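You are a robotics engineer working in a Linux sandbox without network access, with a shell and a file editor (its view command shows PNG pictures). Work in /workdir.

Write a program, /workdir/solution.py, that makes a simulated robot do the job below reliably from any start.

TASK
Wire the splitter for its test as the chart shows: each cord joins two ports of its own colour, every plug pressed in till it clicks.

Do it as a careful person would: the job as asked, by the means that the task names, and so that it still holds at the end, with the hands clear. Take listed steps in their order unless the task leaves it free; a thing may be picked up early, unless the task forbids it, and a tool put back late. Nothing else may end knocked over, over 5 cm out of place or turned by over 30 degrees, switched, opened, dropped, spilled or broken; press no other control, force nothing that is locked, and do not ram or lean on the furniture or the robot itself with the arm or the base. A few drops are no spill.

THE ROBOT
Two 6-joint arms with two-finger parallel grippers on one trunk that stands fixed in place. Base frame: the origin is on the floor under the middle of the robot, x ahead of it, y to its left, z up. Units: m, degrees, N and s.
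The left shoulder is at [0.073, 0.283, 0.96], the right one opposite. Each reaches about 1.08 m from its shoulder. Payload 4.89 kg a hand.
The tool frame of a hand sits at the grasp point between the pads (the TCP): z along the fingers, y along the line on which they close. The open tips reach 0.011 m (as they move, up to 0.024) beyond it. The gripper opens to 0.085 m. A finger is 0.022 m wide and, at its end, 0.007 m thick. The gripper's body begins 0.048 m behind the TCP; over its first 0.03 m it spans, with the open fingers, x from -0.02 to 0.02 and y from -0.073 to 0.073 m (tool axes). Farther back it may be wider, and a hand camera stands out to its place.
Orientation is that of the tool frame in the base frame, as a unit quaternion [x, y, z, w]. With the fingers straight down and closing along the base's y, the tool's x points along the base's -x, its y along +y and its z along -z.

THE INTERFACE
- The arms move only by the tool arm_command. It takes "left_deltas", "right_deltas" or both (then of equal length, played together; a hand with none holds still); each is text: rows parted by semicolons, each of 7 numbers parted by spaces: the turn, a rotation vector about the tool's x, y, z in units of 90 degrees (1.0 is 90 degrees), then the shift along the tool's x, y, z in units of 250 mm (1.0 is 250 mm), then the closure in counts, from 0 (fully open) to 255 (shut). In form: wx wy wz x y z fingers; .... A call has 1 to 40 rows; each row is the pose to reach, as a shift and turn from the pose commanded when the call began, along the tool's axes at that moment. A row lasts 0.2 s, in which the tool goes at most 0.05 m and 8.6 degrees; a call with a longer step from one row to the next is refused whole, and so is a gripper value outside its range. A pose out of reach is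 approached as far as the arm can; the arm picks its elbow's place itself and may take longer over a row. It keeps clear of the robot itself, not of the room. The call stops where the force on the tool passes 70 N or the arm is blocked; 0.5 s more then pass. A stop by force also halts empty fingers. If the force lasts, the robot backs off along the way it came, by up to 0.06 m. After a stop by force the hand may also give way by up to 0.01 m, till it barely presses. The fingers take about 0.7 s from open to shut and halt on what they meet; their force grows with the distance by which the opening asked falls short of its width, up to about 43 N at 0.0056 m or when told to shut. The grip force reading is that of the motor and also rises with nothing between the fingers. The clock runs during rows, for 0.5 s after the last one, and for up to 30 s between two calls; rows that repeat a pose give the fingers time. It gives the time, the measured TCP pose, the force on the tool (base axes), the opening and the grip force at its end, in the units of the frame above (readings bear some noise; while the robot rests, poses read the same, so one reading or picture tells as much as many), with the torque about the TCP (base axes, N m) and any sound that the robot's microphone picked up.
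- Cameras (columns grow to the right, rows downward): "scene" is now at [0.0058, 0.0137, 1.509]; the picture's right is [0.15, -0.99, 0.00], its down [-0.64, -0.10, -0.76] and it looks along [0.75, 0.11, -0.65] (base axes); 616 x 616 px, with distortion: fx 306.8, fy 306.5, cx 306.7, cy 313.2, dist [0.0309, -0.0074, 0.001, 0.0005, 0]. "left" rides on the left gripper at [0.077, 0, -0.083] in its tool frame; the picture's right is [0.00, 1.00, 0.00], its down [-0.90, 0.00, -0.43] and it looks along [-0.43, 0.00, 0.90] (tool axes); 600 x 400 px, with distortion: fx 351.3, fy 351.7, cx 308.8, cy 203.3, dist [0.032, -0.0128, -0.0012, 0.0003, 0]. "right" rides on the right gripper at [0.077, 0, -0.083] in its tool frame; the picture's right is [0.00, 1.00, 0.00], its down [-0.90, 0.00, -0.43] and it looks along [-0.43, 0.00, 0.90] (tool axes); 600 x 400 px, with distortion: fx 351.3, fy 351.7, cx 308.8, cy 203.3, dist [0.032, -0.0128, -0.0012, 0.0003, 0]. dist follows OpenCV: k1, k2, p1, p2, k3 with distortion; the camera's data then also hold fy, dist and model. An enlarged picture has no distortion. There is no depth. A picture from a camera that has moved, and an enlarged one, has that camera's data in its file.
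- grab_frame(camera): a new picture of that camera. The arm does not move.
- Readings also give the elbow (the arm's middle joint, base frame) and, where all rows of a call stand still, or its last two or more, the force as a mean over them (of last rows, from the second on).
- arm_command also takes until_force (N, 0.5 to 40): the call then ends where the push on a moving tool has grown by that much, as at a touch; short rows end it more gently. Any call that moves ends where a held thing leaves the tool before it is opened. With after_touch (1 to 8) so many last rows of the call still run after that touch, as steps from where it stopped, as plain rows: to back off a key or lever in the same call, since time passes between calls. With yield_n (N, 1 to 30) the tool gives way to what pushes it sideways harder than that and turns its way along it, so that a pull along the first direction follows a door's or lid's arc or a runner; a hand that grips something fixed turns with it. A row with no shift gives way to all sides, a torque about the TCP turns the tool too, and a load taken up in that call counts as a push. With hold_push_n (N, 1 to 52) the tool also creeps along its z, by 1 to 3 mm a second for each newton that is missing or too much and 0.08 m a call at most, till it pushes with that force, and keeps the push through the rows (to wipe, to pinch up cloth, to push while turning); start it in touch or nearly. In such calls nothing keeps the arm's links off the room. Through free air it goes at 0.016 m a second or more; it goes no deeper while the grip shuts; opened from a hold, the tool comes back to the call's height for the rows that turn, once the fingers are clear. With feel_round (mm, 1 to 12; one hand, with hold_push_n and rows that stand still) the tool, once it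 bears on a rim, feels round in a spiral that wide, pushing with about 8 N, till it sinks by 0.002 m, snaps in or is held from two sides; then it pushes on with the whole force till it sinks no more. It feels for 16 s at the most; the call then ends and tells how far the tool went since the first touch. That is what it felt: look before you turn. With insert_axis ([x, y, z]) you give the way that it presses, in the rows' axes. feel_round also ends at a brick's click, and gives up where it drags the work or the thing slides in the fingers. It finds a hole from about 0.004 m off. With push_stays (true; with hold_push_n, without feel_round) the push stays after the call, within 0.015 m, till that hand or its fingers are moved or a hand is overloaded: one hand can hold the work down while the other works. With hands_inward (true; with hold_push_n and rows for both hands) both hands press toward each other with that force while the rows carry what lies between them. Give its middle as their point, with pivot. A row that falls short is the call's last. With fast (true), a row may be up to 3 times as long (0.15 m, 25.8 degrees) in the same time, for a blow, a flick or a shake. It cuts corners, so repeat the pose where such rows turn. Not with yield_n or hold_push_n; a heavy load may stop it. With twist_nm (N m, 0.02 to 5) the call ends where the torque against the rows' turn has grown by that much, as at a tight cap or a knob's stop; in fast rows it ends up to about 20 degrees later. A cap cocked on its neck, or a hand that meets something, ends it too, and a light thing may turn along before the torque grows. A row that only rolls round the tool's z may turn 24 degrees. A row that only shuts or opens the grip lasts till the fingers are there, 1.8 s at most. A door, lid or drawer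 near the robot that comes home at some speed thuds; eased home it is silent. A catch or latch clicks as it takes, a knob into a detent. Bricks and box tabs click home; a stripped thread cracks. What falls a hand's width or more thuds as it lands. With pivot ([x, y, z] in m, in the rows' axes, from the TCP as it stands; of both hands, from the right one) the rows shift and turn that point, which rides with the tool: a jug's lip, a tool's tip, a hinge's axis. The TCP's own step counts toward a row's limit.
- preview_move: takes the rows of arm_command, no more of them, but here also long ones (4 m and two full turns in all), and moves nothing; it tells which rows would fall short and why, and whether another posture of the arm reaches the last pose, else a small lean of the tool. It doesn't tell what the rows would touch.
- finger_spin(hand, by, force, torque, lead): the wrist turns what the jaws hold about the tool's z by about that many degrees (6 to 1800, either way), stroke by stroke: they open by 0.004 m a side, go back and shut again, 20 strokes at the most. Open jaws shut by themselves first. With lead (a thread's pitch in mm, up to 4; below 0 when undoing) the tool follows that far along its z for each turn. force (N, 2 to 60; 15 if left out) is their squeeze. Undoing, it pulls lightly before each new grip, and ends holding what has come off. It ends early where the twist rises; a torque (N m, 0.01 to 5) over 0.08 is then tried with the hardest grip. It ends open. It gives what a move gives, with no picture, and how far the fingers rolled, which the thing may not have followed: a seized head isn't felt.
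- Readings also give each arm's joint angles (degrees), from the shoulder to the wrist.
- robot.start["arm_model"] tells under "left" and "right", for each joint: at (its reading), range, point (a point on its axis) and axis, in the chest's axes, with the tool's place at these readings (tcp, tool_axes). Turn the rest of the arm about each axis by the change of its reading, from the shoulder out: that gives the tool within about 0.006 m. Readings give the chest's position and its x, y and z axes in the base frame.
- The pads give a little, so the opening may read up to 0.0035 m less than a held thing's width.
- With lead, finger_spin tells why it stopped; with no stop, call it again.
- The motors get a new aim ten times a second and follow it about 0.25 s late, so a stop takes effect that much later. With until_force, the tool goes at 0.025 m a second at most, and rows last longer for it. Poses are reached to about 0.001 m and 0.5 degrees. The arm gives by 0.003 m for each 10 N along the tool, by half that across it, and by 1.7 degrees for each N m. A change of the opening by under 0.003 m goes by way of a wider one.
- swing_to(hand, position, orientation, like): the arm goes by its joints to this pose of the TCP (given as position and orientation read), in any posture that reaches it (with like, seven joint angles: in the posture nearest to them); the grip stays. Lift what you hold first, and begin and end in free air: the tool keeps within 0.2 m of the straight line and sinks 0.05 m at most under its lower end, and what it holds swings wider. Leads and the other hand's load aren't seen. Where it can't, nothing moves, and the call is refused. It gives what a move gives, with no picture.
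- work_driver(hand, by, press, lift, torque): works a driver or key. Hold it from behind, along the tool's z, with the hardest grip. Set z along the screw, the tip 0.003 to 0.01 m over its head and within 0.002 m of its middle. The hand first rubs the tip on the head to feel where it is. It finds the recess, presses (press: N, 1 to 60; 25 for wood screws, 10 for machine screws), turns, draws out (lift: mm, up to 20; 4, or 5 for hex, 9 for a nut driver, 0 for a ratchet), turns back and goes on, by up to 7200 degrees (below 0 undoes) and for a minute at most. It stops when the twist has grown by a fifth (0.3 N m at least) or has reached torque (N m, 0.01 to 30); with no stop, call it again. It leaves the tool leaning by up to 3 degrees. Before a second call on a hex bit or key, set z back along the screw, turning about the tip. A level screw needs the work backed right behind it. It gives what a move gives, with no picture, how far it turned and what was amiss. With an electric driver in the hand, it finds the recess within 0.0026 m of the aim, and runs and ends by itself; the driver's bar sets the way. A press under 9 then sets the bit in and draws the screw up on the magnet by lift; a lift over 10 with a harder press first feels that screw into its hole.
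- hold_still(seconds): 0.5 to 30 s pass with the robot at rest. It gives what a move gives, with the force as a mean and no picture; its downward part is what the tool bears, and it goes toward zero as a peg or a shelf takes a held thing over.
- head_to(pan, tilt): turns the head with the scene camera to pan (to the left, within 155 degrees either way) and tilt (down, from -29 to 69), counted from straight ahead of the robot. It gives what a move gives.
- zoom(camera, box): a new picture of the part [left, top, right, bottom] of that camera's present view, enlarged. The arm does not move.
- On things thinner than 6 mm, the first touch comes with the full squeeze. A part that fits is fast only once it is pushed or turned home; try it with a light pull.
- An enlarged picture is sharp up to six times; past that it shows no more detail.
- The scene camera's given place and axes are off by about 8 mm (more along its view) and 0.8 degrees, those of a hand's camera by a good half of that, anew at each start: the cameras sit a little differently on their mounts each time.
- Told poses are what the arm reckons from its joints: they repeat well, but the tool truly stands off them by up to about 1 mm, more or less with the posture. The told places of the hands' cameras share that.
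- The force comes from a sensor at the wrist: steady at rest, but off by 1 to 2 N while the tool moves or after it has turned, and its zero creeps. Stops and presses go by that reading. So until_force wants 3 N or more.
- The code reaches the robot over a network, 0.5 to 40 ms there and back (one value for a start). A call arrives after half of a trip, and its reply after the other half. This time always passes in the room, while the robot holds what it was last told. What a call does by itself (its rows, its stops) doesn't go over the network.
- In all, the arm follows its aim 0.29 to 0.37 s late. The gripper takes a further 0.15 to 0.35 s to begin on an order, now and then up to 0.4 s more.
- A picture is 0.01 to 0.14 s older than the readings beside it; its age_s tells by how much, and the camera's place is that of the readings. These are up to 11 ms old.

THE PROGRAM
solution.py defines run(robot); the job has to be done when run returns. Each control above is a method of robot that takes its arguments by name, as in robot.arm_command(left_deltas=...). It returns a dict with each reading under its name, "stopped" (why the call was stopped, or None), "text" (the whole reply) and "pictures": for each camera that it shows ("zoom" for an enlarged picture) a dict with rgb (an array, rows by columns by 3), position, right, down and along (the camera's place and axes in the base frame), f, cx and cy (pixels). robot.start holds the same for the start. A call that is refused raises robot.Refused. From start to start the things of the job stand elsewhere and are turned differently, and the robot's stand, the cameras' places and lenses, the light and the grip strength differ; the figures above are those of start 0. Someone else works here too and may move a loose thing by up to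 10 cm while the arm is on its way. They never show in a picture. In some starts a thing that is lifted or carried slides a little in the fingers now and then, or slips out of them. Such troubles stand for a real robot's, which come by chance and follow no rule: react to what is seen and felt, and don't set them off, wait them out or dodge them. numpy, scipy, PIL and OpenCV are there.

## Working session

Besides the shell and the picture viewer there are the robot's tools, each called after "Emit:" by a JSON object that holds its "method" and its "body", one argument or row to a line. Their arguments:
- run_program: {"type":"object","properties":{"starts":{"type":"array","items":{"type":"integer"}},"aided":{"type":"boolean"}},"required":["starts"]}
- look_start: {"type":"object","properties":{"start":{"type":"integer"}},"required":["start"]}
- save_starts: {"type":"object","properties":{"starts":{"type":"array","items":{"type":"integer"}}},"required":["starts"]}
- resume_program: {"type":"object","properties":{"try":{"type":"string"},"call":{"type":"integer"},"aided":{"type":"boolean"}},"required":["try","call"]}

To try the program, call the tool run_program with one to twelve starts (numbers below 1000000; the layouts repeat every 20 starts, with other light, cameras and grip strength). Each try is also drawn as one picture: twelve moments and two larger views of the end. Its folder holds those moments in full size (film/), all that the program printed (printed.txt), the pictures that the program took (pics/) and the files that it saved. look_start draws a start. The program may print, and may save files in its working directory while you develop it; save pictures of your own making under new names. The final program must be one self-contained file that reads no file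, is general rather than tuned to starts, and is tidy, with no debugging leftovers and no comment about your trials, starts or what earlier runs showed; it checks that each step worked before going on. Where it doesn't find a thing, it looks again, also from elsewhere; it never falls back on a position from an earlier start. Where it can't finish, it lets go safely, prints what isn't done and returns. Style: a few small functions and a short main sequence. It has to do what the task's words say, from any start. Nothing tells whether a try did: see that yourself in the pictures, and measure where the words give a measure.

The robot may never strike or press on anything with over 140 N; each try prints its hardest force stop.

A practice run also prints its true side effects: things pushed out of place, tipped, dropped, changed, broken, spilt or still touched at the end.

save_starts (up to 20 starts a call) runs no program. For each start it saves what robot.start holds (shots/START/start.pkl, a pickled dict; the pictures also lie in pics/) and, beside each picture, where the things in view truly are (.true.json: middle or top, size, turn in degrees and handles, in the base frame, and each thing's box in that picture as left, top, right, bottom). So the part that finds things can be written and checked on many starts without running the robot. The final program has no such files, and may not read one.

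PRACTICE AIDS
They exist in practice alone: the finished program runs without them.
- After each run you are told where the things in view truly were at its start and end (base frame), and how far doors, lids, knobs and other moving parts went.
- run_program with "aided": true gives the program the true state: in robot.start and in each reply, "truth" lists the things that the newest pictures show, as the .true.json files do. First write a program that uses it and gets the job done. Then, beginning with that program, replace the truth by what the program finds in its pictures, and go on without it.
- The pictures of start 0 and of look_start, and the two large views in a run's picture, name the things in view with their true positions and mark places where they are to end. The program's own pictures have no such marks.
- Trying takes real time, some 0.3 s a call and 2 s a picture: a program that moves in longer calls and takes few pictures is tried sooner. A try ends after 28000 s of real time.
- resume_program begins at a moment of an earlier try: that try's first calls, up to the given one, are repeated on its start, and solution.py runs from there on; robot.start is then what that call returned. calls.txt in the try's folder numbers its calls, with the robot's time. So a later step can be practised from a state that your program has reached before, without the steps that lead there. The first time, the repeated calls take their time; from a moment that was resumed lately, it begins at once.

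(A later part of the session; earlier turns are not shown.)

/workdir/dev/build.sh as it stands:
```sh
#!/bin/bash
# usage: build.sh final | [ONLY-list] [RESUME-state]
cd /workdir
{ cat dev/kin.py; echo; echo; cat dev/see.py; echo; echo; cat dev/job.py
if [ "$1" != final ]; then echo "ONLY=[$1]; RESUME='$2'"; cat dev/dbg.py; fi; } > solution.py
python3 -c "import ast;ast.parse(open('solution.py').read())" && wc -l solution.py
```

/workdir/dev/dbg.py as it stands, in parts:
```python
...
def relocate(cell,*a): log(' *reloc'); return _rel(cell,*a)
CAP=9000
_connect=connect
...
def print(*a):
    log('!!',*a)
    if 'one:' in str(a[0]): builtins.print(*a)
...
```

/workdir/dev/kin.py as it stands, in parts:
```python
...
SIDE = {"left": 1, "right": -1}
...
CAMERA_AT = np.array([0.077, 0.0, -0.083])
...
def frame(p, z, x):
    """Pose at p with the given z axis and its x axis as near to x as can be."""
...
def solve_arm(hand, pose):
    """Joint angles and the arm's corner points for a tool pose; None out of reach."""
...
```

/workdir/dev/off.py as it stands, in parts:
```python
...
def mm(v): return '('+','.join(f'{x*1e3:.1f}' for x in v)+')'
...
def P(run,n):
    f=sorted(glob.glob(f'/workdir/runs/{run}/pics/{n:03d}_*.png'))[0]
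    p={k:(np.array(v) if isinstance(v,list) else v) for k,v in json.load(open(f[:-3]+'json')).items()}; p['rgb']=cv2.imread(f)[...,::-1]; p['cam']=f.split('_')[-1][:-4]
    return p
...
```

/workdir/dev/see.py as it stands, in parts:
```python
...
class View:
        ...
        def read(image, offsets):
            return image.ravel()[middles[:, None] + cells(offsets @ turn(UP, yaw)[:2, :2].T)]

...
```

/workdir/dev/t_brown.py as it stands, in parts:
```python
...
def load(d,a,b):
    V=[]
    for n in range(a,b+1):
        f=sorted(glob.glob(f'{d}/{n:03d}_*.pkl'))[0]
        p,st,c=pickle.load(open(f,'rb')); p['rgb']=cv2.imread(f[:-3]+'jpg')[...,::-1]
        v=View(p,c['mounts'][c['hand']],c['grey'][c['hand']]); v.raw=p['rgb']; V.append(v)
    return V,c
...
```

View /tmp/m.png

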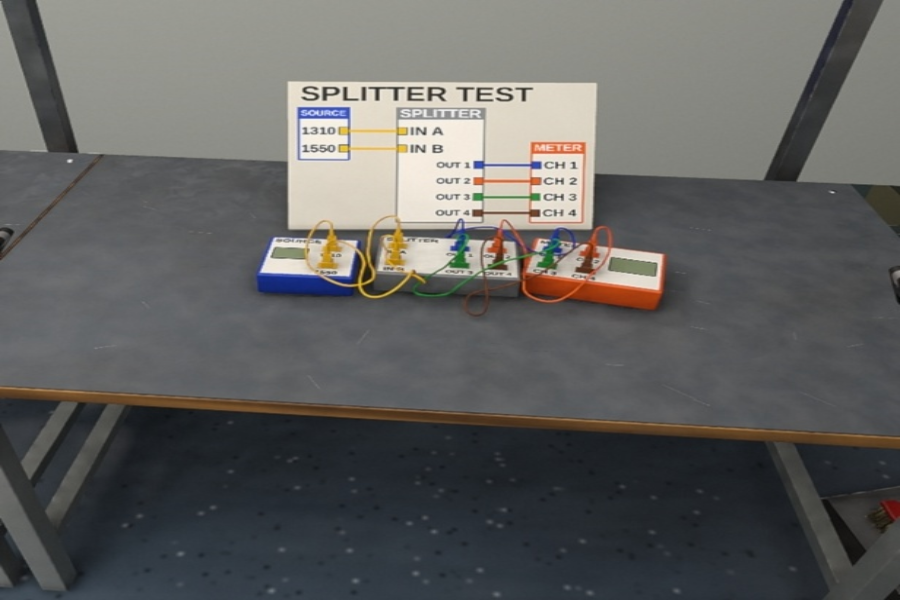

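```bash
cd /workdir && sed -i 's/^CAP=9000/CAP=3300/' dev/dbg.py; timeout 500 python3 dev/dry.py 3 24 2>&1 | tail -8; dev/build.sh final; for m in kin see job; do cp dev/$m.py dev/${m}_v9.py; done; cp solution.py dev/solution_v9.py; python3 -m pyflakes solution.py 2>&1 | head; awk 'length>130' solution.py | wc -l; diff dev/solution_v8.py solution.py
```

```text
Counter({'ok': 24})
max cord stretch [0.332 0.332 0.332 0.332 0.354]
1561 solution.py
python3.13: No module named pyflakes
0
168a169
> CORD_CEILING = 0.875  # a limp cord arches no higher
569a571,590
> def sloping_plug(views, colour, sighted, points, behind=0.0):
>     """(likeness, pose) of a plug whose cord props it up, with its nose, or a point so far behind it, at one of these."""
>     axes = np.array([turn(heading(yaw - 90), rise) @ heading(yaw)
>                      for yaw in yaw_of(sighted[:3, 2]) + np.arange(-60, 61, 8) for rise in range(-24, 70, 8)])
>     noses = points.reshape(-1, 1, 3) - behind * axes
>     scores = np.mean([likeness(view, colour, noses, np.broadcast_to(axes, noses.shape)) for view in views], 0)
>     i, j = np.unravel_index(scores.argmax(), scores.shape)
>     return scores.max(), frame(noses[i, j], axes[j], np.cross(UP, axes[j]))
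> 
> 
> def solid_points(views, boxes, colour, around):
>     """Points around and above this one, away from the ports, at which something of this colour is as thick as a plug."""
>     ports = np.array([port_pose(boxes, name)[:2, 3] for name in PORTS])
>     points = grid(level(*around), (-0.03, 0.03), (-0.03, 0.03), 0.002)
>     points = (points + np.arange(0, 0.06, 0.002)[:, None, None, None] * UP).reshape(-1, 3)
>     points = points[(norm(points[:, None, :2] - ports, axis=2).min(1) > 0.012) & ~fixture(boxes, colour, points)]
>     solid = presence(views, boxes, colour, points + 0.003 * np.vstack([np.eye(3), -np.eye(3)])[:, None]).mean(0)
>     return points[np.argsort(-solid)[:80]]
> 
> 
582c603,604
<         gain = presence(views, boxes, colour, points) * ~fixture(boxes, colour, points) - 0.45
---
>         free = ~fixture(boxes, colour, points) & (points[..., 2] < CORD_CEILING)
>         gain = presence(views, boxes, colour, points) * free - 0.45
796,797c818,822
<             for box in PANELS:
<                 found[box] = max(found[box], spot_box(cell.view(*pictures[-1]), box), key=lambda f: f[0])
---
>             for error in (0, 0.012, -0.012):  # the camera may sit off along its view
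>                 view = View(pictures[-1][1], cell.mounts[hand] @ level(0, 0, error), cell.grey[hand])
>                 for box in (box for box in PANELS if found[box][0] < 0.85):
>                     match, pose = spot_box(view, box)
>                     found[box] = max(found[box], (match - 4 * abs(error), pose), key=lambda f: f[0])
977c1002
<     grasps = []
---
>     grasps, slope = [], np.degrees(np.arcsin(plug[2, 2]))
980c1005,1007
<         for grasp in top_grasps(cell, hand, apply(plug, end * UP), plug[:3, 2], lift, (0, 8, -8, 15, -15)) if lean else ():
---
>         pitch = -slope * (slope > 14) * (0.6 if end == NOSE else 1)  # at the nose, the table leaves no room for more
>         leans = (0, 8, -8, 15, -15) if lean else ()
>         for grasp in top_grasps(cell, hand, apply(plug, end * UP), plug[:3, 2], lift, leans, (pitch,)):
996,1002c1023,1025
< def study_plug(cell, hand, colour, plug, views):
<     """Adds a close view of a lying plug and measures the plug anew, with its roll."""
<     views.append(cell.close_up(hand, middle_of(plug), 0.04))
<     around = grid(level(*middle_of(plug)), (-0.012, 0.012), (-0.012, 0.012), 0.001).reshape(-1, 3)
<     rear = unit(plug[:3, 2] * [1, 1, 0])
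<     spotted = [p for _, p in spot_plugs(views[-1], colour, around) if p[:3, 2] @ rear > 0.7]
<     plug, _ = best_fit(views, colour, [plug] + spotted[:1], [0.002, 0.002, 0.002, 4, 4, 3])
---
> def fit_lying(views, colour, guesses):
>     """The pose of a lying plug, with its roll, and the share of its silhouette that agrees."""
>     plug, _ = best_fit(views, colour, guesses, [0.002, 0.002, 0.002, 4, 4, 3])
1004c1027,1039
<     plug, share = best_fit(views, colour, rolled, [0.001, 0.001, 0.001, 3, 3, 12])
---
>     return best_fit(views, colour, rolled, [0.001, 0.001, 0.001, 3, 3, 12])
> 
> 
> def study_plug(cell, hand, colour, seen, views):
>     """Adds a close view of a lying plug and measures the plug anew. Its cord may hold its rear up."""
>     views.append(cell.close_up(hand, middle_of(seen), 0.04))
>     around = grid(level(*middle_of(seen)), (-0.012, 0.012), (-0.012, 0.012), 0.001).reshape(-1, 3)
>     spotted = [p for _, p in spot_plugs(views[-1], colour, around) if p[:3, 2] @ unit(seen[:3, 2] * [1, 1, 0]) > 0.7]
>     plug, share = fit_lying(views, colour, [seen] + spotted[:1])
>     if share < 0.75:
>         noses = grid(level(*seen[:2, 3], floor_of(seen[:3, 3]) + 0.004), (-0.009, 0.009), (-0.009, 0.009), 0.0015)
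>         propped, better = fit_lying(views, colour, [sloping_plug(views, colour, seen, noses)[1]])
>         plug, share = (propped, better) if better > share + 0.05 else (plug, share)
1139a1175
>         body = np.outer(np.arange(0, BOOT - STEP / 2, STEP), UP)
1141,1143c1177,1183
<             body = apply(plug, np.outer(np.arange(0, BOOT - STEP / 2, STEP), UP))
<             if presence(views, cell.boxes, colour, body).mean() > 0.6:
<                 ends.append((0, np.vstack([body, trace_cord(views, cell.boxes, colour, plug, 0.12)])))
---
>             seen = presence(views, cell.boxes, colour, apply(plug, body)).mean()
>             if seen < 0.75:
>                 points = solid_points(views, cell.boxes, colour, middle_of(plug))
>                 match, propped = sloping_plug(views, colour, plug, points, 0.016)
>                 seen, plug = (match, propped) if match > max(seen, 0.65) else (seen, plug)
>             if seen > 0.6:
>                 ends.append((0, np.vstack([apply(plug, body), trace_cord(views, cell.boxes, colour, plug, 0.12)])))
1163c1203
<             if dangle < 0.2 and abs(along[2]) < 0.75:
---
>             if dangle < 0.2 and abs(along[2]) < (0.75 if dangle > 0.02 else 0.95):
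1253,1254c1293,1295
<     """How far behind the held plug's nose the two corners of a fingertip are."""
<     return apply(inv(held), [[0.011, 0, TIP], [-0.011, 0, TIP]])[:, 2]
---
>     """How far behind the held plug's nose the fingers begin and end."""
>     along = apply(inv(held), [[side * x, 0, z] for side in (1, -1) for x, z in ((0.011, TIP), (0.009, TIP - 0.022))])[:, 2]
>     return along.min(), along.max()
1259c1300
<     near, far = sorted(finger_ends(cell.held[giver]))
---
>     near, far = finger_ends(cell.held[giver])
1313c1354
<     if finger_ends(cell.held[hand]).min() < SEAT_DEPTH + 0.002 or not -0.97 < cell.held[hand][2, 2] < -0.6:
---
>     if finger_ends(cell.held[hand])[0] < SEAT_DEPTH + 0.002 or not -0.97 < cell.held[hand][2, 2] < -0.6:
```

Emit:
{"method": "run_program", "body": {
  "starts": [100,101,103,104,106,107,108,110,111,112,116,118]
}}

```text
start 100: the program ran to its end; ended at 1207 s after 691 calls; force stops 0; side effects: none; picture: runs/029_start100/film.png
truly, at the start (base frame, m): yellow test cord middle [0.611, 0.271, 0.742]; yellow test plug middle [0.632, 0.144, 0.745], turned 164.0 degrees; yellow test plug middle [0.666, 0.155, 0.745], turned 172.0 degrees; yellow test cord middle [0.72, 0.355, 0.743]; yellow test plug middle [0.684, 0.235, 0.745], turned -89.0 degrees; yellow test plug middle [0.726, 0.224, 0.745], turned -97.0 degrees; blue test cord middle [0.775, -0.036, 0.742]; blue test plug middle [0.776, 0.093, 0.745], turned 127.0 degrees; blue test plug middle [0.811, 0.087, 0.745], turned 143.0 degrees; orange test cord middle [0.658, -0.159, 0.742]; orange test plug middle [0.647, -0.031, 0.745], turned 88.0 degrees; orange test plug middle [0.683, -0.033, 0.745], turned 80.0 degrees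; green test cord middle [0.742, -0.103, 0.742]; green test plug middle [0.748, 0.025, 0.745], turned 78.0 degrees; green test plug middle [0.783, 0.018, 0.745], turned 79.0 degrees; brown test cord middle [0.708, 0.276, 0.742]
truly, at the end (base frame, m): yellow test cord middle [0.876, 0.265, 0.798]; yellow test plug middle [0.917, 0.199, 0.813], turned 90.0 degrees; yellow test plug middle [0.918, 0.294, 0.813], turned -76.0 degrees; yellow test cord middle [0.837, 0.235, 0.794]; yellow test plug middle [0.872, 0.282, 0.813], turned -76.0 degrees; yellow test plug middle [0.869, 0.199, 0.813], turned -90.0 degrees; blue test cord middle [0.866, 0.026, 0.803]; blue test plug middle [0.922, -0.013, 0.813], turned -95.0 degrees; blue test plug middle [0.917, 0.121, 0.813], turned 90.0 degrees; orange test cord middle [0.875, -0.009, 0.802]; orange test plug middle [0.917, 0.075, 0.813], turned 90.0 degrees; orange test plug middle [0.918, -0.059, 0.813], turned -95.0 degrees; green test cord middle [0.856, 0.017, 0.804]; green test plug middle [0.874, -0.009, 0.813], turned -94.0 degrees; green test plug middle [0.869, 0.121, 0.813], turned -90.0 degrees; brown test cord middle [0.836, 0.039, 0.794]
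CH 3: the green plug can't be grasped where it lies
Done: all twelve plugs are seated.

start 101: the program ran to its end; ended at 1290 s after 756 calls; force stops 0; side effects: none; picture: runs/029_start101/film.png
truly, at the start (base frame, m): yellow test cord middle [0.63, 0.299, 0.742]; yellow test plug middle [0.632, 0.171, 0.745], turned 100.0 degrees; yellow test plug middle [0.668, 0.177, 0.745], turned 92.0 degrees; yellow test cord middle [0.704, 0.303, 0.742]; yellow test plug middle [0.697, 0.175, 0.745], turned 96.0 degrees; yellow test plug middle [0.733, 0.178, 0.745], turned 88.0 degrees; blue test cord middle [0.774, -0.187, 0.742]; blue test plug middle [0.769, -0.059, 0.745], turned 85.0 degrees; blue test plug middle [0.804, -0.063, 0.745], turned 77.0 degrees; orange test cord middle [0.604, -0.059, 0.741]; orange test plug middle [0.639, 0.064, 0.745], turned -18.0 degrees; orange test plug middle [0.672, 0.05, 0.745], turned -11.0 degrees; green test cord middle [0.677, -0.201, 0.742]; green test plug middle [0.656, -0.075, 0.745], turned 92.0 degrees; green test plug middle [0.692, -0.074, 0.745], turned 84.0 degrees; brown test cord middle [0.789, 0.179, 0.742]
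truly, at the end (base frame, m): yellow test cord middle [0.872, 0.183, 0.804]; yellow test plug middle [0.93, 0.184, 0.813], turned -87.0 degrees; yellow test plug middle [0.915, 0.105, 0.813], turned 93.0 degrees; yellow test cord middle [0.829, 0.17, 0.796]; yellow test plug middle [0.882, 0.182, 0.813], turned -87.0 degrees; yellow test plug middle [0.867, 0.102, 0.813], turned 93.0 degrees; blue test cord middle [0.889, -0.042, 0.806]; blue test plug middle [0.917, -0.109, 0.813], turned -90.0 degrees; blue test plug middle [0.919, 0.027, 0.813], turned -87.0 degrees; orange test cord middle [0.861, -0.118, 0.805]; orange test plug middle [0.921, -0.019, 0.813], turned -87.0 degrees; green test cord middle [0.843, -0.035, 0.802]; green test plug middle [0.869, -0.109, 0.813], turned -90.0 degrees; green test plug middle [0.871, 0.024, 0.813], turned -87.0 degrees; brown test cord middle [0.878, -0.04, 0.817]; brown test plug middle [0.873, -0.022, 0.813], turned -87.0 degrees
OUT 2: the orange plug can't be grasped where it lies
Done: all twelve plugs are seated.

start 103: the program ran to its end; ended at 1518 s after 844 calls; force stops 0; side effects: none; picture: runs/029_start103/film.png
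truly, at the start (base frame, m): yellow test cord middle [0.73, 0.124, 0.742]; yellow test plug middle [0.739, 0.007, 0.745], turned 71.0 degrees; yellow test plug middle [0.774, 0.002, 0.745], turned 90.0 degrees; yellow test cord middle [0.617, 0.145, 0.742]; yellow test plug middle [0.662, 0.025, 0.745], turned 174.0 degrees; yellow test plug middle [0.693, 0.042, 0.745], turned -170.0 degrees; blue test cord middle [0.801, -0.22, 0.742]; blue test plug middle [0.766, -0.096, 0.745], turned 98.0 degrees; blue test plug middle [0.802, -0.091, 0.745], turned 91.0 degrees; orange test cord middle [0.659, -0.182, 0.742]; orange test plug middle [0.636, -0.056, 0.745], turned 93.0 degrees; orange test plug middle [0.672, -0.055, 0.745], turned 85.0 degrees; green test cord middle [0.712, -0.236, 0.742]; green test plug middle [0.702, -0.109, 0.745], turned 87.0 degrees; green test plug middle [0.738, -0.111, 0.745], turned 80.0 degrees; brown test cord middle [0.777, 0.259, 0.742]
truly, at the end (base frame, m): yellow test cord middle [0.874, 0.135, 0.806]; yellow test plug middle [0.917, 0.099, 0.813], turned 90.0 degrees; yellow test plug middle [0.917, 0.179, 0.813], turned -102.0 degrees; yellow test cord middle [0.843, 0.136, 0.797]; yellow test plug middle [0.869, 0.099, 0.813], turned 90.0 degrees; yellow test plug middle [0.87, 0.189, 0.813], turned -102.0 degrees; blue test cord middle [0.899, -0.048, 0.811]; blue test plug middle [0.937, -0.114, 0.813], turned -102.0 degrees; blue test plug middle [0.917, 0.021, 0.813], turned -90.0 degrees; orange test cord middle [0.901, -0.083, 0.809]; orange test plug middle [0.927, -0.159, 0.813], turned -102.0 degrees; orange test plug middle [0.917, -0.025, 0.813], turned -90.0 degrees; green test cord middle [0.842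, -0.059, 0.8]; green test plug middle [0.869, 0.021, 0.813], turned 90.0 degrees; green test plug middle [0.89, -0.103, 0.813], turned -103.0 degrees; brown test cord middle [0.845, -0.067, 0.799]
OUT 2: the orange plug can't be grasped where it lies
IN B: the yellow plug didn't get into IN B
IN B: the yellow plug can't be grasped where it lies
Done: all twelve plugs are seated.

start 104: the program ran to its end; ended at 1230 s after 713 calls; force stops 0; side effects: none; picture: runs/029_start104/film.png
truly, at the start (base frame, m): yellow test cord middle [0.687, 0.107, 0.744]; yellow test plug middle [0.622, -0.002, 0.745], turned -43.0 degrees; yellow test plug middle [0.657, -0.019, 0.745], turned 26.0 degrees; yellow test cord middle [0.695, 0.178, 0.744]; yellow test plug middle [0.687, 0.051, 0.749], turned -78.0 degrees; yellow test plug middle [0.736, 0.053, 0.747], turned -164.0 degrees; blue test cord middle [0.79, -0.315, 0.743]; blue test plug middle [0.778, -0.188, 0.745], turned -93.0 degrees; blue test plug middle [0.814, -0.189, 0.745], turned 88.0 degrees; orange test cord middle [0.694, -0.356, 0.742]; orange test plug middle [0.632, -0.244, 0.745], turned 112.0 degrees; orange test plug middle [0.666, -0.231, 0.745], turned 104.0 degrees; green test cord middle [0.731, -0.24, 0.742]; green test plug middle [0.65, -0.14, 0.745], turned 121.0 degrees; green test plug middle [0.681, -0.122, 0.745], turned 118.0 degrees; brown test cord middle [0.711, 0.068, 0.742]
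truly, at the end (base frame, m): yellow test cord middle [0.874, 0.014, 0.809]; yellow test plug middle [0.869, -0.001, 0.813], turned 90.0 degrees; yellow test plug middle [0.856, 0.074, 0.813], turned -87.0 degrees; yellow test cord middle [0.866, 0.062, 0.799]; yellow test plug middle [0.904, 0.077, 0.813], turned -87.0 degrees; blue test cord middle [0.918, -0.149, 0.812]; blue test plug middle [0.917, -0.079, 0.813], turned -90.0 degrees; orange test cord middle [0.895, -0.213, 0.8]; orange test plug middle [0.917, -0.125, 0.813], turned 90.0 degrees; green test cord middle [0.86, -0.178, 0.809]; green test plug middle [0.869, -0.079, 0.813], turned 90.0 degrees; brown test cord middle [0.9, -0.128, 0.828]; brown test plug middle [0.869, -0.125, 0.813], turned -90.0 degrees
OUT 2: the left hand has no way to its goal
Done: all twelve plugs are seated.

start 106: the program ran to its end; ended at 1111 s after 640 calls; force stops 0; side effects: none; picture: runs/029_start106/film.png
truly, at the start (base frame, m): yellow test cord middle [0.606, 0.087, 0.741]; yellow test plug middle [0.635, -0.037, 0.745], turned -179.0 degrees; yellow test plug middle [0.669, -0.024, 0.745], turned -169.0 degrees; yellow test cord middle [0.733, 0.045, 0.742]; yellow test plug middle [0.707, -0.08, 0.745], turned 88.0 degrees; yellow test plug middle [0.743, -0.082, 0.745], turned 79.0 degrees; blue test cord middle [0.754, -0.306, 0.743]; blue test plug middle [0.779, -0.178, 0.745], turned -106.0 degrees; blue test plug middle [0.811, -0.194, 0.745], turned 112.0 degrees; orange test cord middle [0.669, -0.331, 0.742]; orange test plug middle [0.637, -0.207, 0.745], turned 96.0 degrees; orange test plug middle [0.672, -0.203, 0.745], turned 91.0 degrees; green test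 cord middle [0.745, -0.286, 0.743]; green test plug middle [0.706, -0.164, 0.745], turned 11.0 degrees; green test plug middle [0.743, -0.156, 0.745], turned 80.0 degrees; brown test cord middle [0.74, 0.147, 0.743]
truly, at the end (base frame, m): yellow test cord middle [0.836, 0.054, 0.795]; yellow test plug middle [0.869, -0.001, 0.813], turned 90.0 degrees; yellow test plug middle [0.866, 0.085, 0.813], turned -99.0 degrees; yellow test cord middle [0.884, 0.02, 0.806]; yellow test plug middle [0.914, 0.078, 0.813], turned -99.0 degrees; yellow test plug middle [0.917, -0.001, 0.813], turned -90.0 degrees; blue test cord middle [0.9, -0.149, 0.808]; blue test plug middle [0.917, -0.079, 0.813], turned -90.0 degrees; orange test cord middle [0.881, -0.228, 0.807]; orange test plug middle [0.917, -0.125, 0.813], turned 90.0 degrees; green test cord middle [0.873, -0.144, 0.824]; green test plug middle [0.869, -0.079, 0.813], turned 90.0 degrees; green test plug middle [0.897, -0.203, 0.813], turned -101.0 degrees; brown test cord middle [0.852, -0.165, 0.8]; brown test plug middle [0.889, -0.248, 0.813], turned -101.0 degrees; brown test plug middle [0.869, -0.125, 0.813], turned 90.0 degrees
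Done: all twelve plugs are seated.

start 107: the program ran to its end; ended at 252 s after 151 calls; force stops 0; side effects: none; picture: runs/029_start107/film.png
truly, at the start (base frame, m): yellow test cord middle [0.67, 0.189, 0.742]; yellow test plug middle [0.634, 0.067, 0.745], turned 82.0 degrees; yellow test plug middle [0.669, 0.062, 0.745], turned 74.0 degrees; yellow test cord middle [0.734, 0.052, 0.742]; yellow test plug middle [0.681, -0.066, 0.745], turned 72.0 degrees; yellow test plug middle [0.716, -0.074, 0.745], turned 81.0 degrees; blue test cord middle [0.825, -0.282, 0.742]; blue test plug middle [0.772, -0.165, 0.745], turned 107.0 degrees; blue test plug middle [0.807, -0.155, 0.745], turned 99.0 degrees; orange test cord middle [0.657, -0.285, 0.742]; orange test plug middle [0.629, -0.159, 0.745], turned 97.0 degrees; orange test plug middle [0.664, -0.159, 0.745], turned 127.0 degrees; green test cord middle [0.688, -0.306, 0.743]; green test plug middle [0.699, -0.179, 0.745], turned -171.0 degrees; green test plug middle [0.733, -0.185, 0.745], turned 145.0 degrees; brown test cord middle [0.786, 0.145, 0.743]
truly, at the end (base frame, m): yellow test cord middle [0.878, 0.062, 0.8]; yellow test plug middle [0.916, -0.005, 0.813], turned -91.0 degrees; yellow test cord middle [0.734, 0.052, 0.742]; yellow test plug middle [0.681, -0.066, 0.745], turned 72.0 degrees; yellow test plug middle [0.716, -0.074, 0.745], turned 82.0 degrees; blue test cord middle [0.825, -0.282, 0.742]; blue test plug middle [0.772, -0.165, 0.745], turned 107.0 degrees; blue test plug middle [0.807, -0.155, 0.745], turned 99.0 degrees; orange test cord middle [0.657, -0.285, 0.742]; orange test plug middle [0.629, -0.159, 0.745], turned 97.0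 degrees; orange test plug middle [0.664, -0.159, 0.745], turned 127.0 degrees; green test cord middle [0.688, -0.306, 0.743]; green test plug middle [0.699, -0.179, 0.745], turned -171.0 degrees; green test plug middle [0.733, -0.185, 0.745], turned 145.0 degrees; brown test cord middle [0.786, 0.145, 0.743]; brown test plug middle [0.752, 0.021, 0.745], turned -97.0 degrees
Letting go: the left hand has no way to its goal
1550: the left hand has no way to its goal
Letting go: the left hand has no way to its goal
Letting go: the left hand has no way to its goal
1550: the left hand has no way to its goal
Letting go: the left hand has no way to its goal
Letting go: the left hand has no way to its goal
1550: the left hand has no way to its goal
Letting go: the left hand has no way to its goal
Letting go: the left hand has no way to its goal
1550: the left hand has no way to its goal
Letting go: the left hand has no way to its goal
Letting go: the left hand has no way to its goal
1550: the left hand has no way to its goal
Letting go: the left hand has no way to its goal
Letting go: the left hand has no way to its goal
1550: the left hand has no way to its goal
Letting go: the left hand has no way to its goal
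Letting go: the left hand has no way to its goal
1550: the left hand has no way to its goal
Letting go: the left hand has no way to its goal
Letting go: the left hand has no way to its goal
IN B: the left hand has no way to its goal
Letting go: the left hand has no way to its goal
Letting go: the left hand has no way to its goal
IN B: the left hand has no way to its goal
Letting go: the left hand has no way to its goal
Letting go: the left hand has no way to its goal
IN B: the left hand has no way to its goal
Letting go: the left hand has no way to its goal
Letting go: the left hand has no way to its goal
IN B: the left hand has no way to its goal
Letting go: the left hand has no way to its goal
Letting go: the left hand has no way to its goal
IN B: the left hand has no way to its goal
Letting go: the left hand has no way to its goal
Letting go: the left hand has no way to its goal
IN B: the left hand has no way to its goal
Letting go: the left hand has no way to its goal
Letting go: the left hand has no way to its goal
IN B: the left hand has no way to its goal
Letting go: the left hand has no way to its goal
Letting go: the left hand has no way to its goal
IN A: the left hand has no way to its goal
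Letting go: the left hand has no way to its goal
Letting go: the left hand has no way to its goal
1310: 'NoneType' object is not subscriptable
Letting go: the left hand has no way to its goal
Letting go: the left hand has no way to its goal
Letting go: the left hand has no way to its goal
Letting go: the left hand has no way to its goal
Not done: no plug is seated in IN B, OUT 1, OUT 2, OUT 3, OUT 4, CH 1, CH 2, CH 3, CH 4, 1550.

start 108: the program ran to its end; ended at 1168 s after 653 calls; force stops 0; side effects: none; picture: runs/029_start108/film.png
truly, at the start (base frame, m): yellow test cord middle [0.725, 0.13, 0.744]; yellow test plug middle [0.69, 0.009, 0.745], turned 71.0 degrees; yellow test plug middle [0.725, 0.004, 0.745], turned 67.0 degrees; yellow test cord middle [0.651, 0.288, 0.742]; yellow test plug middle [0.704, 0.172, 0.745], turned 121.0 degrees; yellow test plug middle [0.735, 0.192, 0.745], turned 125.0 degrees; blue test cord middle [0.806, -0.166, 0.742]; blue test plug middle [0.78, -0.041, 0.745], turned 94.0 degrees; blue test plug middle [0.816, -0.039, 0.745], turned 86.0 degrees; orange test cord middle [0.688, -0.212, 0.742]; orange test plug middle [0.627, -0.099, 0.745], turned 111.0 degrees; orange test plug middle [0.661, -0.087, 0.745], turned 103.0 degrees; green test cord middle [0.753, -0.223, 0.742]; green test plug middle [0.716, -0.101, 0.745], turned 99.0 degrees; green test plug middle [0.751, -0.095, 0.745], turned 92.0 degrees; brown test cord middle [0.802, 0.187, 0.742]
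truly, at the end (base frame, m): yellow test cord middle [0.869, 0.155, 0.805]; yellow test plug middle [0.905, 0.189, 0.813], turned -85.0 degrees; yellow test plug middle [0.929, 0.095, 0.813], turned -93.0 degrees; yellow test cord middle [0.82, 0.147, 0.797]; yellow test plug middle [0.857, 0.185, 0.813], turned -85.0 degrees; yellow test plug middle [0.881, 0.098, 0.813], turned 87.0 degrees; blue test cord middle [0.88, -0.057, 0.806]; blue test plug middle [0.913, -0.114, 0.813], turned -93.0 degrees; blue test plug middle [0.925, 0.017, 0.813], turned -93.0 degrees; orange test cord middle [0.872, -0.107, 0.805]; orange test plug middle [0.923, -0.029, 0.813], turned 87.0 degrees; orange test plug middle [0.911, -0.16, 0.813], turned -93.0 degrees; green test cord middle [0.845, -0.041, 0.801]; green test plug middle [0.865, -0.112, 0.813], turned -93.0 degrees; green test plug middle [0.877, 0.02, 0.813], turned -93.0 degrees; brown test cord middle [0.84, -0.068, 0.796]
Done: all twelve plugs are seated.

start 110: the program ran to its end; ended at 1313 s after 777 calls; force stops 0; side effects: none; picture: runs/029_start110/film.png
truly, at the start (base frame, m): yellow test cord middle [0.62, 0.099, 0.742]; yellow test plug middle [0.616, -0.029, 0.745], turned 97.0 degrees; yellow test plug middle [0.651, -0.025, 0.745], turned 89.0 degrees; yellow test cord middle [0.76, 0.119, 0.743]; yellow test plug middle [0.695, 0.008, 0.745], turned 53.0 degrees; yellow test plug middle [0.729, -0.005, 0.745], turned 98.0 degrees; blue test cord middle [0.869, -0.279, 0.742]; blue test plug middle [0.778, -0.188, 0.745], turned 129.0 degrees; blue test plug middle [0.807, -0.167, 0.745], turned 125.0 degrees; orange test cord middle [0.607, -0.218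, 0.742]; orange test plug middle [0.619, -0.09, 0.745], turned 29.0 degrees; orange test plug middle [0.654, -0.098, 0.745], turned 18.0 degrees; green test cord middle [0.756, -0.155, 0.742]; green test plug middle [0.772, -0.035, 0.745], turned 92.0 degrees; green test plug middle [0.808, -0.035, 0.745], turned 84.0 degrees; brown test cord middle [0.787, 0.163, 0.743]
truly, at the end (base frame, m): yellow test cord middle [0.863, 0.118, 0.811]; yellow test plug middle [0.899, 0.13, 0.813], turned 91.0 degrees; yellow test plug middle [0.917, 0.049, 0.813], turned 90.0 degrees; yellow test cord middle [0.834, 0.086, 0.799]; yellow test plug middle [0.851, 0.129, 0.813], turned 91.0 degrees; yellow test plug middle [0.869, 0.049, 0.813], turned 90.0 degrees; blue test cord middle [0.886, -0.068, 0.811]; blue test plug middle [0.917, -0.029, 0.813], turned 90.0 degrees; blue test plug middle [0.926, -0.144, 0.813], turned -102.0 degrees; orange test cord middle [0.873, -0.139, 0.806]; orange test plug middle [0.917, -0.189, 0.813], turned -102.0 degrees; orange test plug middle [0.917, -0.075, 0.813], turned -90.0 degrees; green test cord middle [0.841, -0.081, 0.8]; green test plug middle [0.879, -0.134, 0.813], turned -102.0 degrees; green test plug middle [0.869, -0.029, 0.813], turned -90.0 degrees; brown test cord middle [0.81, -0.114, 0.81]
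CH 1: the blue plug can't be grasped where it lies
CH 1: the blue plug can't be grasped where it lies
CH 2: stopped in row 6 (left hand): the held thing left the tool; the commanded pose is now the measured one
1550: the yellow plug can't be grasped where it lies
1550: the yellow plug can't be grasped where it lies
Done: all twelve plugs are seated.

start 111: the program ran to its end; ended at 1088 s after 643 calls; force stops 0; side effects: none; picture: runs/029_start111/film.png
truly, at the start (base frame, m): yellow test cord middle [0.68, 0.3, 0.742]; yellow test plug middle [0.631, 0.182, 0.745], turned 74.0 degrees; yellow test plug middle [0.666, 0.173, 0.745], turned 72.0 degrees; yellow test cord middle [0.69, 0.156, 0.742]; yellow test plug middle [0.666, 0.028, 0.745], turned 98.0 degrees; yellow test plug middle [0.701, 0.037, 0.745], turned 112.0 degrees; blue test cord middle [0.793, -0.251, 0.742]; blue test plug middle [0.769, -0.125, 0.745], turned 93.0 degrees; blue test plug middle [0.805, -0.123, 0.745], turned 85.0 degrees; orange test cord middle [0.634, -0.191, 0.742]; orange test plug middle [0.62, -0.063, 0.745], turned 89.0 degrees; orange test plug middle [0.656, -0.064, 0.745], turned 81.0 degrees; green test cord middle [0.7, -0.154, 0.742]; green test plug middle [0.7, -0.026, 0.745], turned 83.0 degrees; green test plug middle [0.735, -0.031, 0.745], turned 75.0 degrees; brown test cord middle [0.802, 0.201, 0.742]
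truly, at the end (base frame, m): yellow test cord middle [0.854, 0.129, 0.795]; yellow test plug middle [0.904, 0.18, 0.813], turned -80.0 degrees; yellow test plug middle [0.869, 0.099, 0.813], turned -90.0 degrees; yellow test cord middle [0.898, 0.166, 0.799]; yellow test plug middle [0.952, 0.188, 0.813], turned -80.0 degrees; blue test cord middle [0.854, -0.06, 0.804]; blue test plug middle [0.908, -0.097, 0.813], turned -85.0 degrees; orange test cord middle [0.874, -0.085, 0.807]; orange test plug middle [0.917, -0.025, 0.813], turned -90.0 degrees; green test cord middle [0.824, -0.053, 0.797]; green test plug middle [0.869, 0.021, 0.813], turned 90.0 degrees; green test plug middle [0.86, -0.101, 0.813], turned -85.0 degrees; brown test cord middle [0.814, -0.079, 0.795]; brown test plug middle [0.864, -0.147, 0.813], turned -85.0 degrees; brown test plug middle [0.869, -0.025, 0.813], turned 90.0 degrees
Done: all twelve plugs are seated.

start 112: the program ran to its end; ended at 1192 s after 702 calls; force stops 0; side effects: none; picture: runs/029_start112/film.png
truly, at the start (base frame, m): yellow test cord middle [0.645, 0.17, 0.742]; yellow test plug middle [0.625, 0.044, 0.745], turned 90.0 degrees; yellow test plug middle [0.661, 0.043, 0.745], turned 82.0 degrees; yellow test cord middle [0.817, 0.134, 0.742]; yellow test plug middle [0.761, 0.018, 0.745], turned 71.0 degrees; yellow test plug middle [0.796, 0.008, 0.745], turned 67.0 degrees; blue test cord middle [0.772, -0.197, 0.742]; blue test plug middle [0.77, -0.069, 0.745], turned 82.0 degrees; blue test plug middle [0.806, -0.074, 0.745], turned 77.0 degrees; orange test cord middle [0.691, -0.307, 0.743]; orange test plug middle [0.679, -0.182, 0.745], turned 53.0 degrees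; orange test plug middle [0.715, -0.179, 0.745], turned 99.0 degrees; green test cord middle [0.717, -0.221, 0.742]; green test plug middle [0.706, -0.094, 0.745], turned 87.0 degrees; green test plug middle [0.742, -0.096, 0.745], turned 82.0 degrees; brown test cord middle [0.794, 0.24, 0.742]
truly, at the end (base frame, m): yellow test cord middle [0.885, 0.162, 0.796]; yellow test plug middle [0.917, 0.099, 0.813], turned 90.0 degrees; yellow test plug middle [0.933, 0.177, 0.813], turned -95.0 degrees; yellow test cord middle [0.832, 0.142, 0.802]; yellow test plug middle [0.886, 0.181, 0.813], turned -95.0 degrees; yellow test plug middle [0.869, 0.099, 0.813], turned 90.0 degrees; blue test cord middle [0.876, -0.033, 0.804]; blue test plug middle [0.91, -0.095, 0.813], turned -88.0 degrees; blue test plug middle [0.917, 0.021, 0.813], turned -90.0 degrees; orange test cord middle [0.86, -0.111, 0.807]; orange test plug middle [0.911, -0.141, 0.813], turned -88.0 degrees; orange test plug middle [0.917, -0.025, 0.813], turned 90.0 degrees; green test cord middle [0.847, -0.055, 0.809]; green test plug middle [0.869, 0.021, 0.813], turned 90.0 degrees; green test plug middle [0.862, -0.097, 0.813], turned -88.0 degrees; brown test cord middle [0.847, -0.043, 0.803]
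CH 2: the orange plug can't be grasped where it lies
IN B: the yellow plug can't be grasped where it lies
Done: all twelve plugs are seated.

start 116: the program ran to its end; ended at 1409 s after 812 calls; force stops 0; side effects: none; picture: runs/029_start116/film.png
truly, at the start (base frame, m): yellow test cord middle [0.653, 0.131, 0.742]; yellow test plug middle [0.631, 0.006, 0.745], turned 36.0 degrees; yellow test plug middle [0.667, 0.003, 0.745], turned 32.0 degrees; yellow test cord middle [0.684, 0.181, 0.742]; yellow test plug middle [0.706, 0.057, 0.745], turned -89.0 degrees; yellow test plug middle [0.738, 0.065, 0.745], turned 103.0 degrees; blue test cord middle [0.751, -0.131, 0.742]; blue test plug middle [0.743, -0.009, 0.745], turned -109.0 degrees; blue test plug middle [0.78, 0.0, 0.745], turned 85.0 degrees; orange test cord middle [0.66, -0.244, 0.742]; orange test plug middle [0.641, -0.117, 0.745], turned 90.0 degrees; orange test plug middle [0.677, -0.117, 0.745], turned 85.0 degrees; green test cord middle [0.718, -0.209, 0.743]; green test plug middle [0.71, -0.08, 0.745], turned 70.0 degrees; green test plug middle [0.747, -0.084, 0.745], turned 110.0 degrees; brown test cord middle [0.802, 0.222, 0.742]
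truly, at the end (base frame, m): yellow test cord middle [0.854, 0.179, 0.808]; yellow test plug middle [0.917, 0.099, 0.813], turned -90.0 degrees; yellow test plug middle [0.908, 0.191, 0.813], turned -86.0 degrees; yellow test cord middle [0.845, 0.102, 0.8]; yellow test plug middle [0.869, 0.099, 0.813], turned 90.0 degrees; yellow test plug middle [0.86, 0.188, 0.813], turned 94.0 degrees; blue test cord middle [0.853, -0.071, 0.8]; blue test plug middle [0.917, 0.021, 0.813], turned -90.0 degrees; orange test cord middle [0.86, -0.115, 0.805]; orange test plug middle [0.917, -0.025, 0.813], turned 90.0 degrees; green test cord middle [0.839, -0.086, 0.805]; green test plug middle [0.862, -0.116, 0.813], turned -91.0 degrees; green test plug middle [0.869, 0.021, 0.813], turned -90.0 degrees; brown test cord middle [0.821, -0.085, 0.793]; brown test plug middle [0.869, -0.025, 0.813], turned 90.0 degrees; laser source middle [0.885, 0.214, 0.764], turned -86.0 degrees
CH 3: the green plug can't be grasped where it lies
CH 3: the green plug can't be grasped where it lies
1550: the yellow plug can't be grasped where it lies
1550: the yellow plug isn't where it was seen
Done: all twelve plugs are seated.

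start 118: the program ran to its end; ended at 1167 s after 683 calls; force stops 0; side effects: none; picture: runs/029_start118/film.png
truly, at the start (base frame, m): yellow test cord middle [0.611, 0.349, 0.742]; yellow test plug middle [0.624, 0.221, 0.745], turned 152.0 degrees; yellow test plug middle [0.659, 0.23, 0.745], turned 151.0 degrees; yellow test cord middle [0.786, 0.181, 0.742]; yellow test plug middle [0.721, 0.071, 0.745], turned 69.0 degrees; yellow test plug middle [0.754, 0.057, 0.745], turned 65.0 degrees; blue test cord middle [0.747, -0.192, 0.742]; blue test plug middle [0.782, -0.069, 0.745], turned 68.0 degrees; blue test plug middle [0.815, -0.083, 0.745], turned 58.0 degrees; orange test cord middle [0.682, -0.061, 0.743]; orange test plug middle [0.639, 0.058, 0.745], turned 109.0 degrees; orange test plug middle [0.674, 0.065, 0.745], turned 112.0 degrees; green test cord middle [0.673, -0.16, 0.742]; green test plug middle [0.659, -0.032, 0.745], turned 91.0 degrees; green test plug middle [0.695, -0.033, 0.745], turned 81.0 degrees; brown test cord middle [0.782, 0.257, 0.743]
truly, at the end (base frame, m): yellow test cord middle [0.881, 0.224, 0.8]; yellow test plug middle [0.908, 0.148, 0.813], turned 89.0 degrees; yellow test plug middle [0.925, 0.237, 0.813], turned -90.0 degrees; yellow test cord middle [0.854, 0.185, 0.798]; yellow test plug middle [0.86, 0.149, 0.813], turned 88.0 degrees; yellow test plug middle [0.878, 0.237, 0.813], turned -90.0 degrees; blue test cord middle [0.877, -0.033, 0.799]; blue test plug middle [0.906, 0.07, 0.813], turned 89.0 degrees; orange test cord middle [0.886, -0.072, 0.801]; orange test plug middle [0.905, 0.024, 0.813], turned 89.0 degrees; green test cord middle [0.857, -0.03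, 0.805]; green test plug middle [0.858, 0.071, 0.813], turned -91.0 degrees; green test plug middle [0.895, -0.062, 0.813], turned -88.0 degrees; brown test cord middle [0.869, -0.006, 0.813]; brown test plug middle [0.897, -0.108, 0.813], turned -88.0 degrees; brown test plug middle [0.857, 0.025, 0.813], turned -91.0 degrees
IN B: the yellow plug sits too deep in the right hand
Done: all twelve plugs are seated.
```

```bash
cd /workdir; head -5 runs/029_start107/printed.txt; tail -22 runs/029_start107/calls.txt | cut -c1-150; ls runs/029_start107/pics/*.png | tail -8; cat > /tmp/a.py <<'EOF'
exec(open('/workdir/dev/off.py').read())
run='029_start107'
fs=sorted(glob.glob(f'/workdir/runs/{run}/pics/*.json'))
p0=P(run,0) 
cam0=json.load(open(f'/workdir/runs/{run}/pics/000_left.json')) if glob.glob(f'/workdir/runs/{run}/pics/000_left.json') else None
for f in fs[-8:]:
    j=json.load(open(f)); T=frame(j['position'],j['along'],np.array(j['right']))
    cam=frame(CAMERA_AT,[-0.43,0,0.9],np.array([0,1.,0])); tool=T@inv(cam)
    print(f[-16:],mm(tool[:3,3]),tool[:3,2].round(2),[ (None if solve_arm(h,tool) is None else solve_arm(h,tool)[0].round(0)) for h in SIDE])
EOF
python3 /tmp/a.py
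```

```text
CH 1: the left hand has no way to its goal
Letting go: the left hand has no way to its goal
Letting go: the left hand has no way to its goal
CH 1: the left hand has no way to its goal
Letting go: the left hand has no way to its goal
130 213.9 s arm_command
131 218.7 s arm_command
132 218.7 s zoom
133 218.7 s zoom
134 223.0 s arm_command
135 223.0 s grab_frame
136 225.5 s arm_command
137 227.1 s arm_command
138 227.2 s zoom
139 230.7 s arm_command
140 234.5 s arm_command
141 236.6 s arm_command
142 237.9 s arm_command
143 240.6 s arm_command
144 241.8 s arm_command
145 243.7 s arm_command
146 245.2 s arm_command
147 245.2 s zoom
148 247.6 s arm_command
149 247.6 s grab_frame
150 247.9 s grab_frame
151 251.8 s arm_command
runs/029_start107/pics/150_zoom.png
runs/029_start107/pics/159_zoom.png
runs/029_start107/pics/160_zoom.png
runs/029_start107/pics/163_left.png
runs/029_start107/pics/166_zoom.png
runs/029_start107/pics/176_zoom.png
runs/029_start107/pics/178_left.png
runs/029_start107/pics/179_right.png
cs/150_zoom.json (714.1,27.6,913.0) [-0.19  0.7  -0.69] [None, array([ 11.,  44.,  73., 113.,  44., -27.])]
cs/159_zoom.json (775.7,-3.3,941.4) [ 0.5  -0.01 -0.87] [array([ 25.,  41.,  76., 144., 102.,  21.]), array([ 24.,  41.,  76., 144., 102.,  22.])]
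cs/160_zoom.json (756.6,-104.0,966.4) [ 0.21  0.76 -0.61] [None, array([ -0.,  33.,  93., 145.,  40., -66.])]
cs/163_left.json (775.6,-3.6,941.5) [ 0.5  -0.01 -0.87] [array([ 25.,  41.,  76., 144., 102.,  21.]), array([ 24.,  41.,  76., 144., 102.,  22.])]
cs/166_zoom.json (909.7,-4.6,882.1) [ 0.5  -0.   -0.86] [array([ 21.,  61.,  47., 137., 100.,  18.]), array([ 21.,  60.,  49., 138., 100.,  18.])]
cs/176_zoom.json (830.7,38.1,926.3) [ 0.44 -0.22 -0.87] [array([ 16.,  44.,  74., 147.,  85.,  -9.]), array([ 28.,  56.,  48., 122., 114.,  50.])]
cs/178_left.json (670.6,190.7,1001.0) [-0. -0. -1.] [array([  9.,  23.,  84., 106.,  90.,   9.]), array([36., 60., 19., 79., 90., 36.])]
s/179_right.json (669.3,-189.5,1000.4) [-0.01  0.   -1.  ] [array([36., 59., 21., 80., 90., 36.]), array([  9.,  22.,  84., 106.,  90.,   9.])]
```

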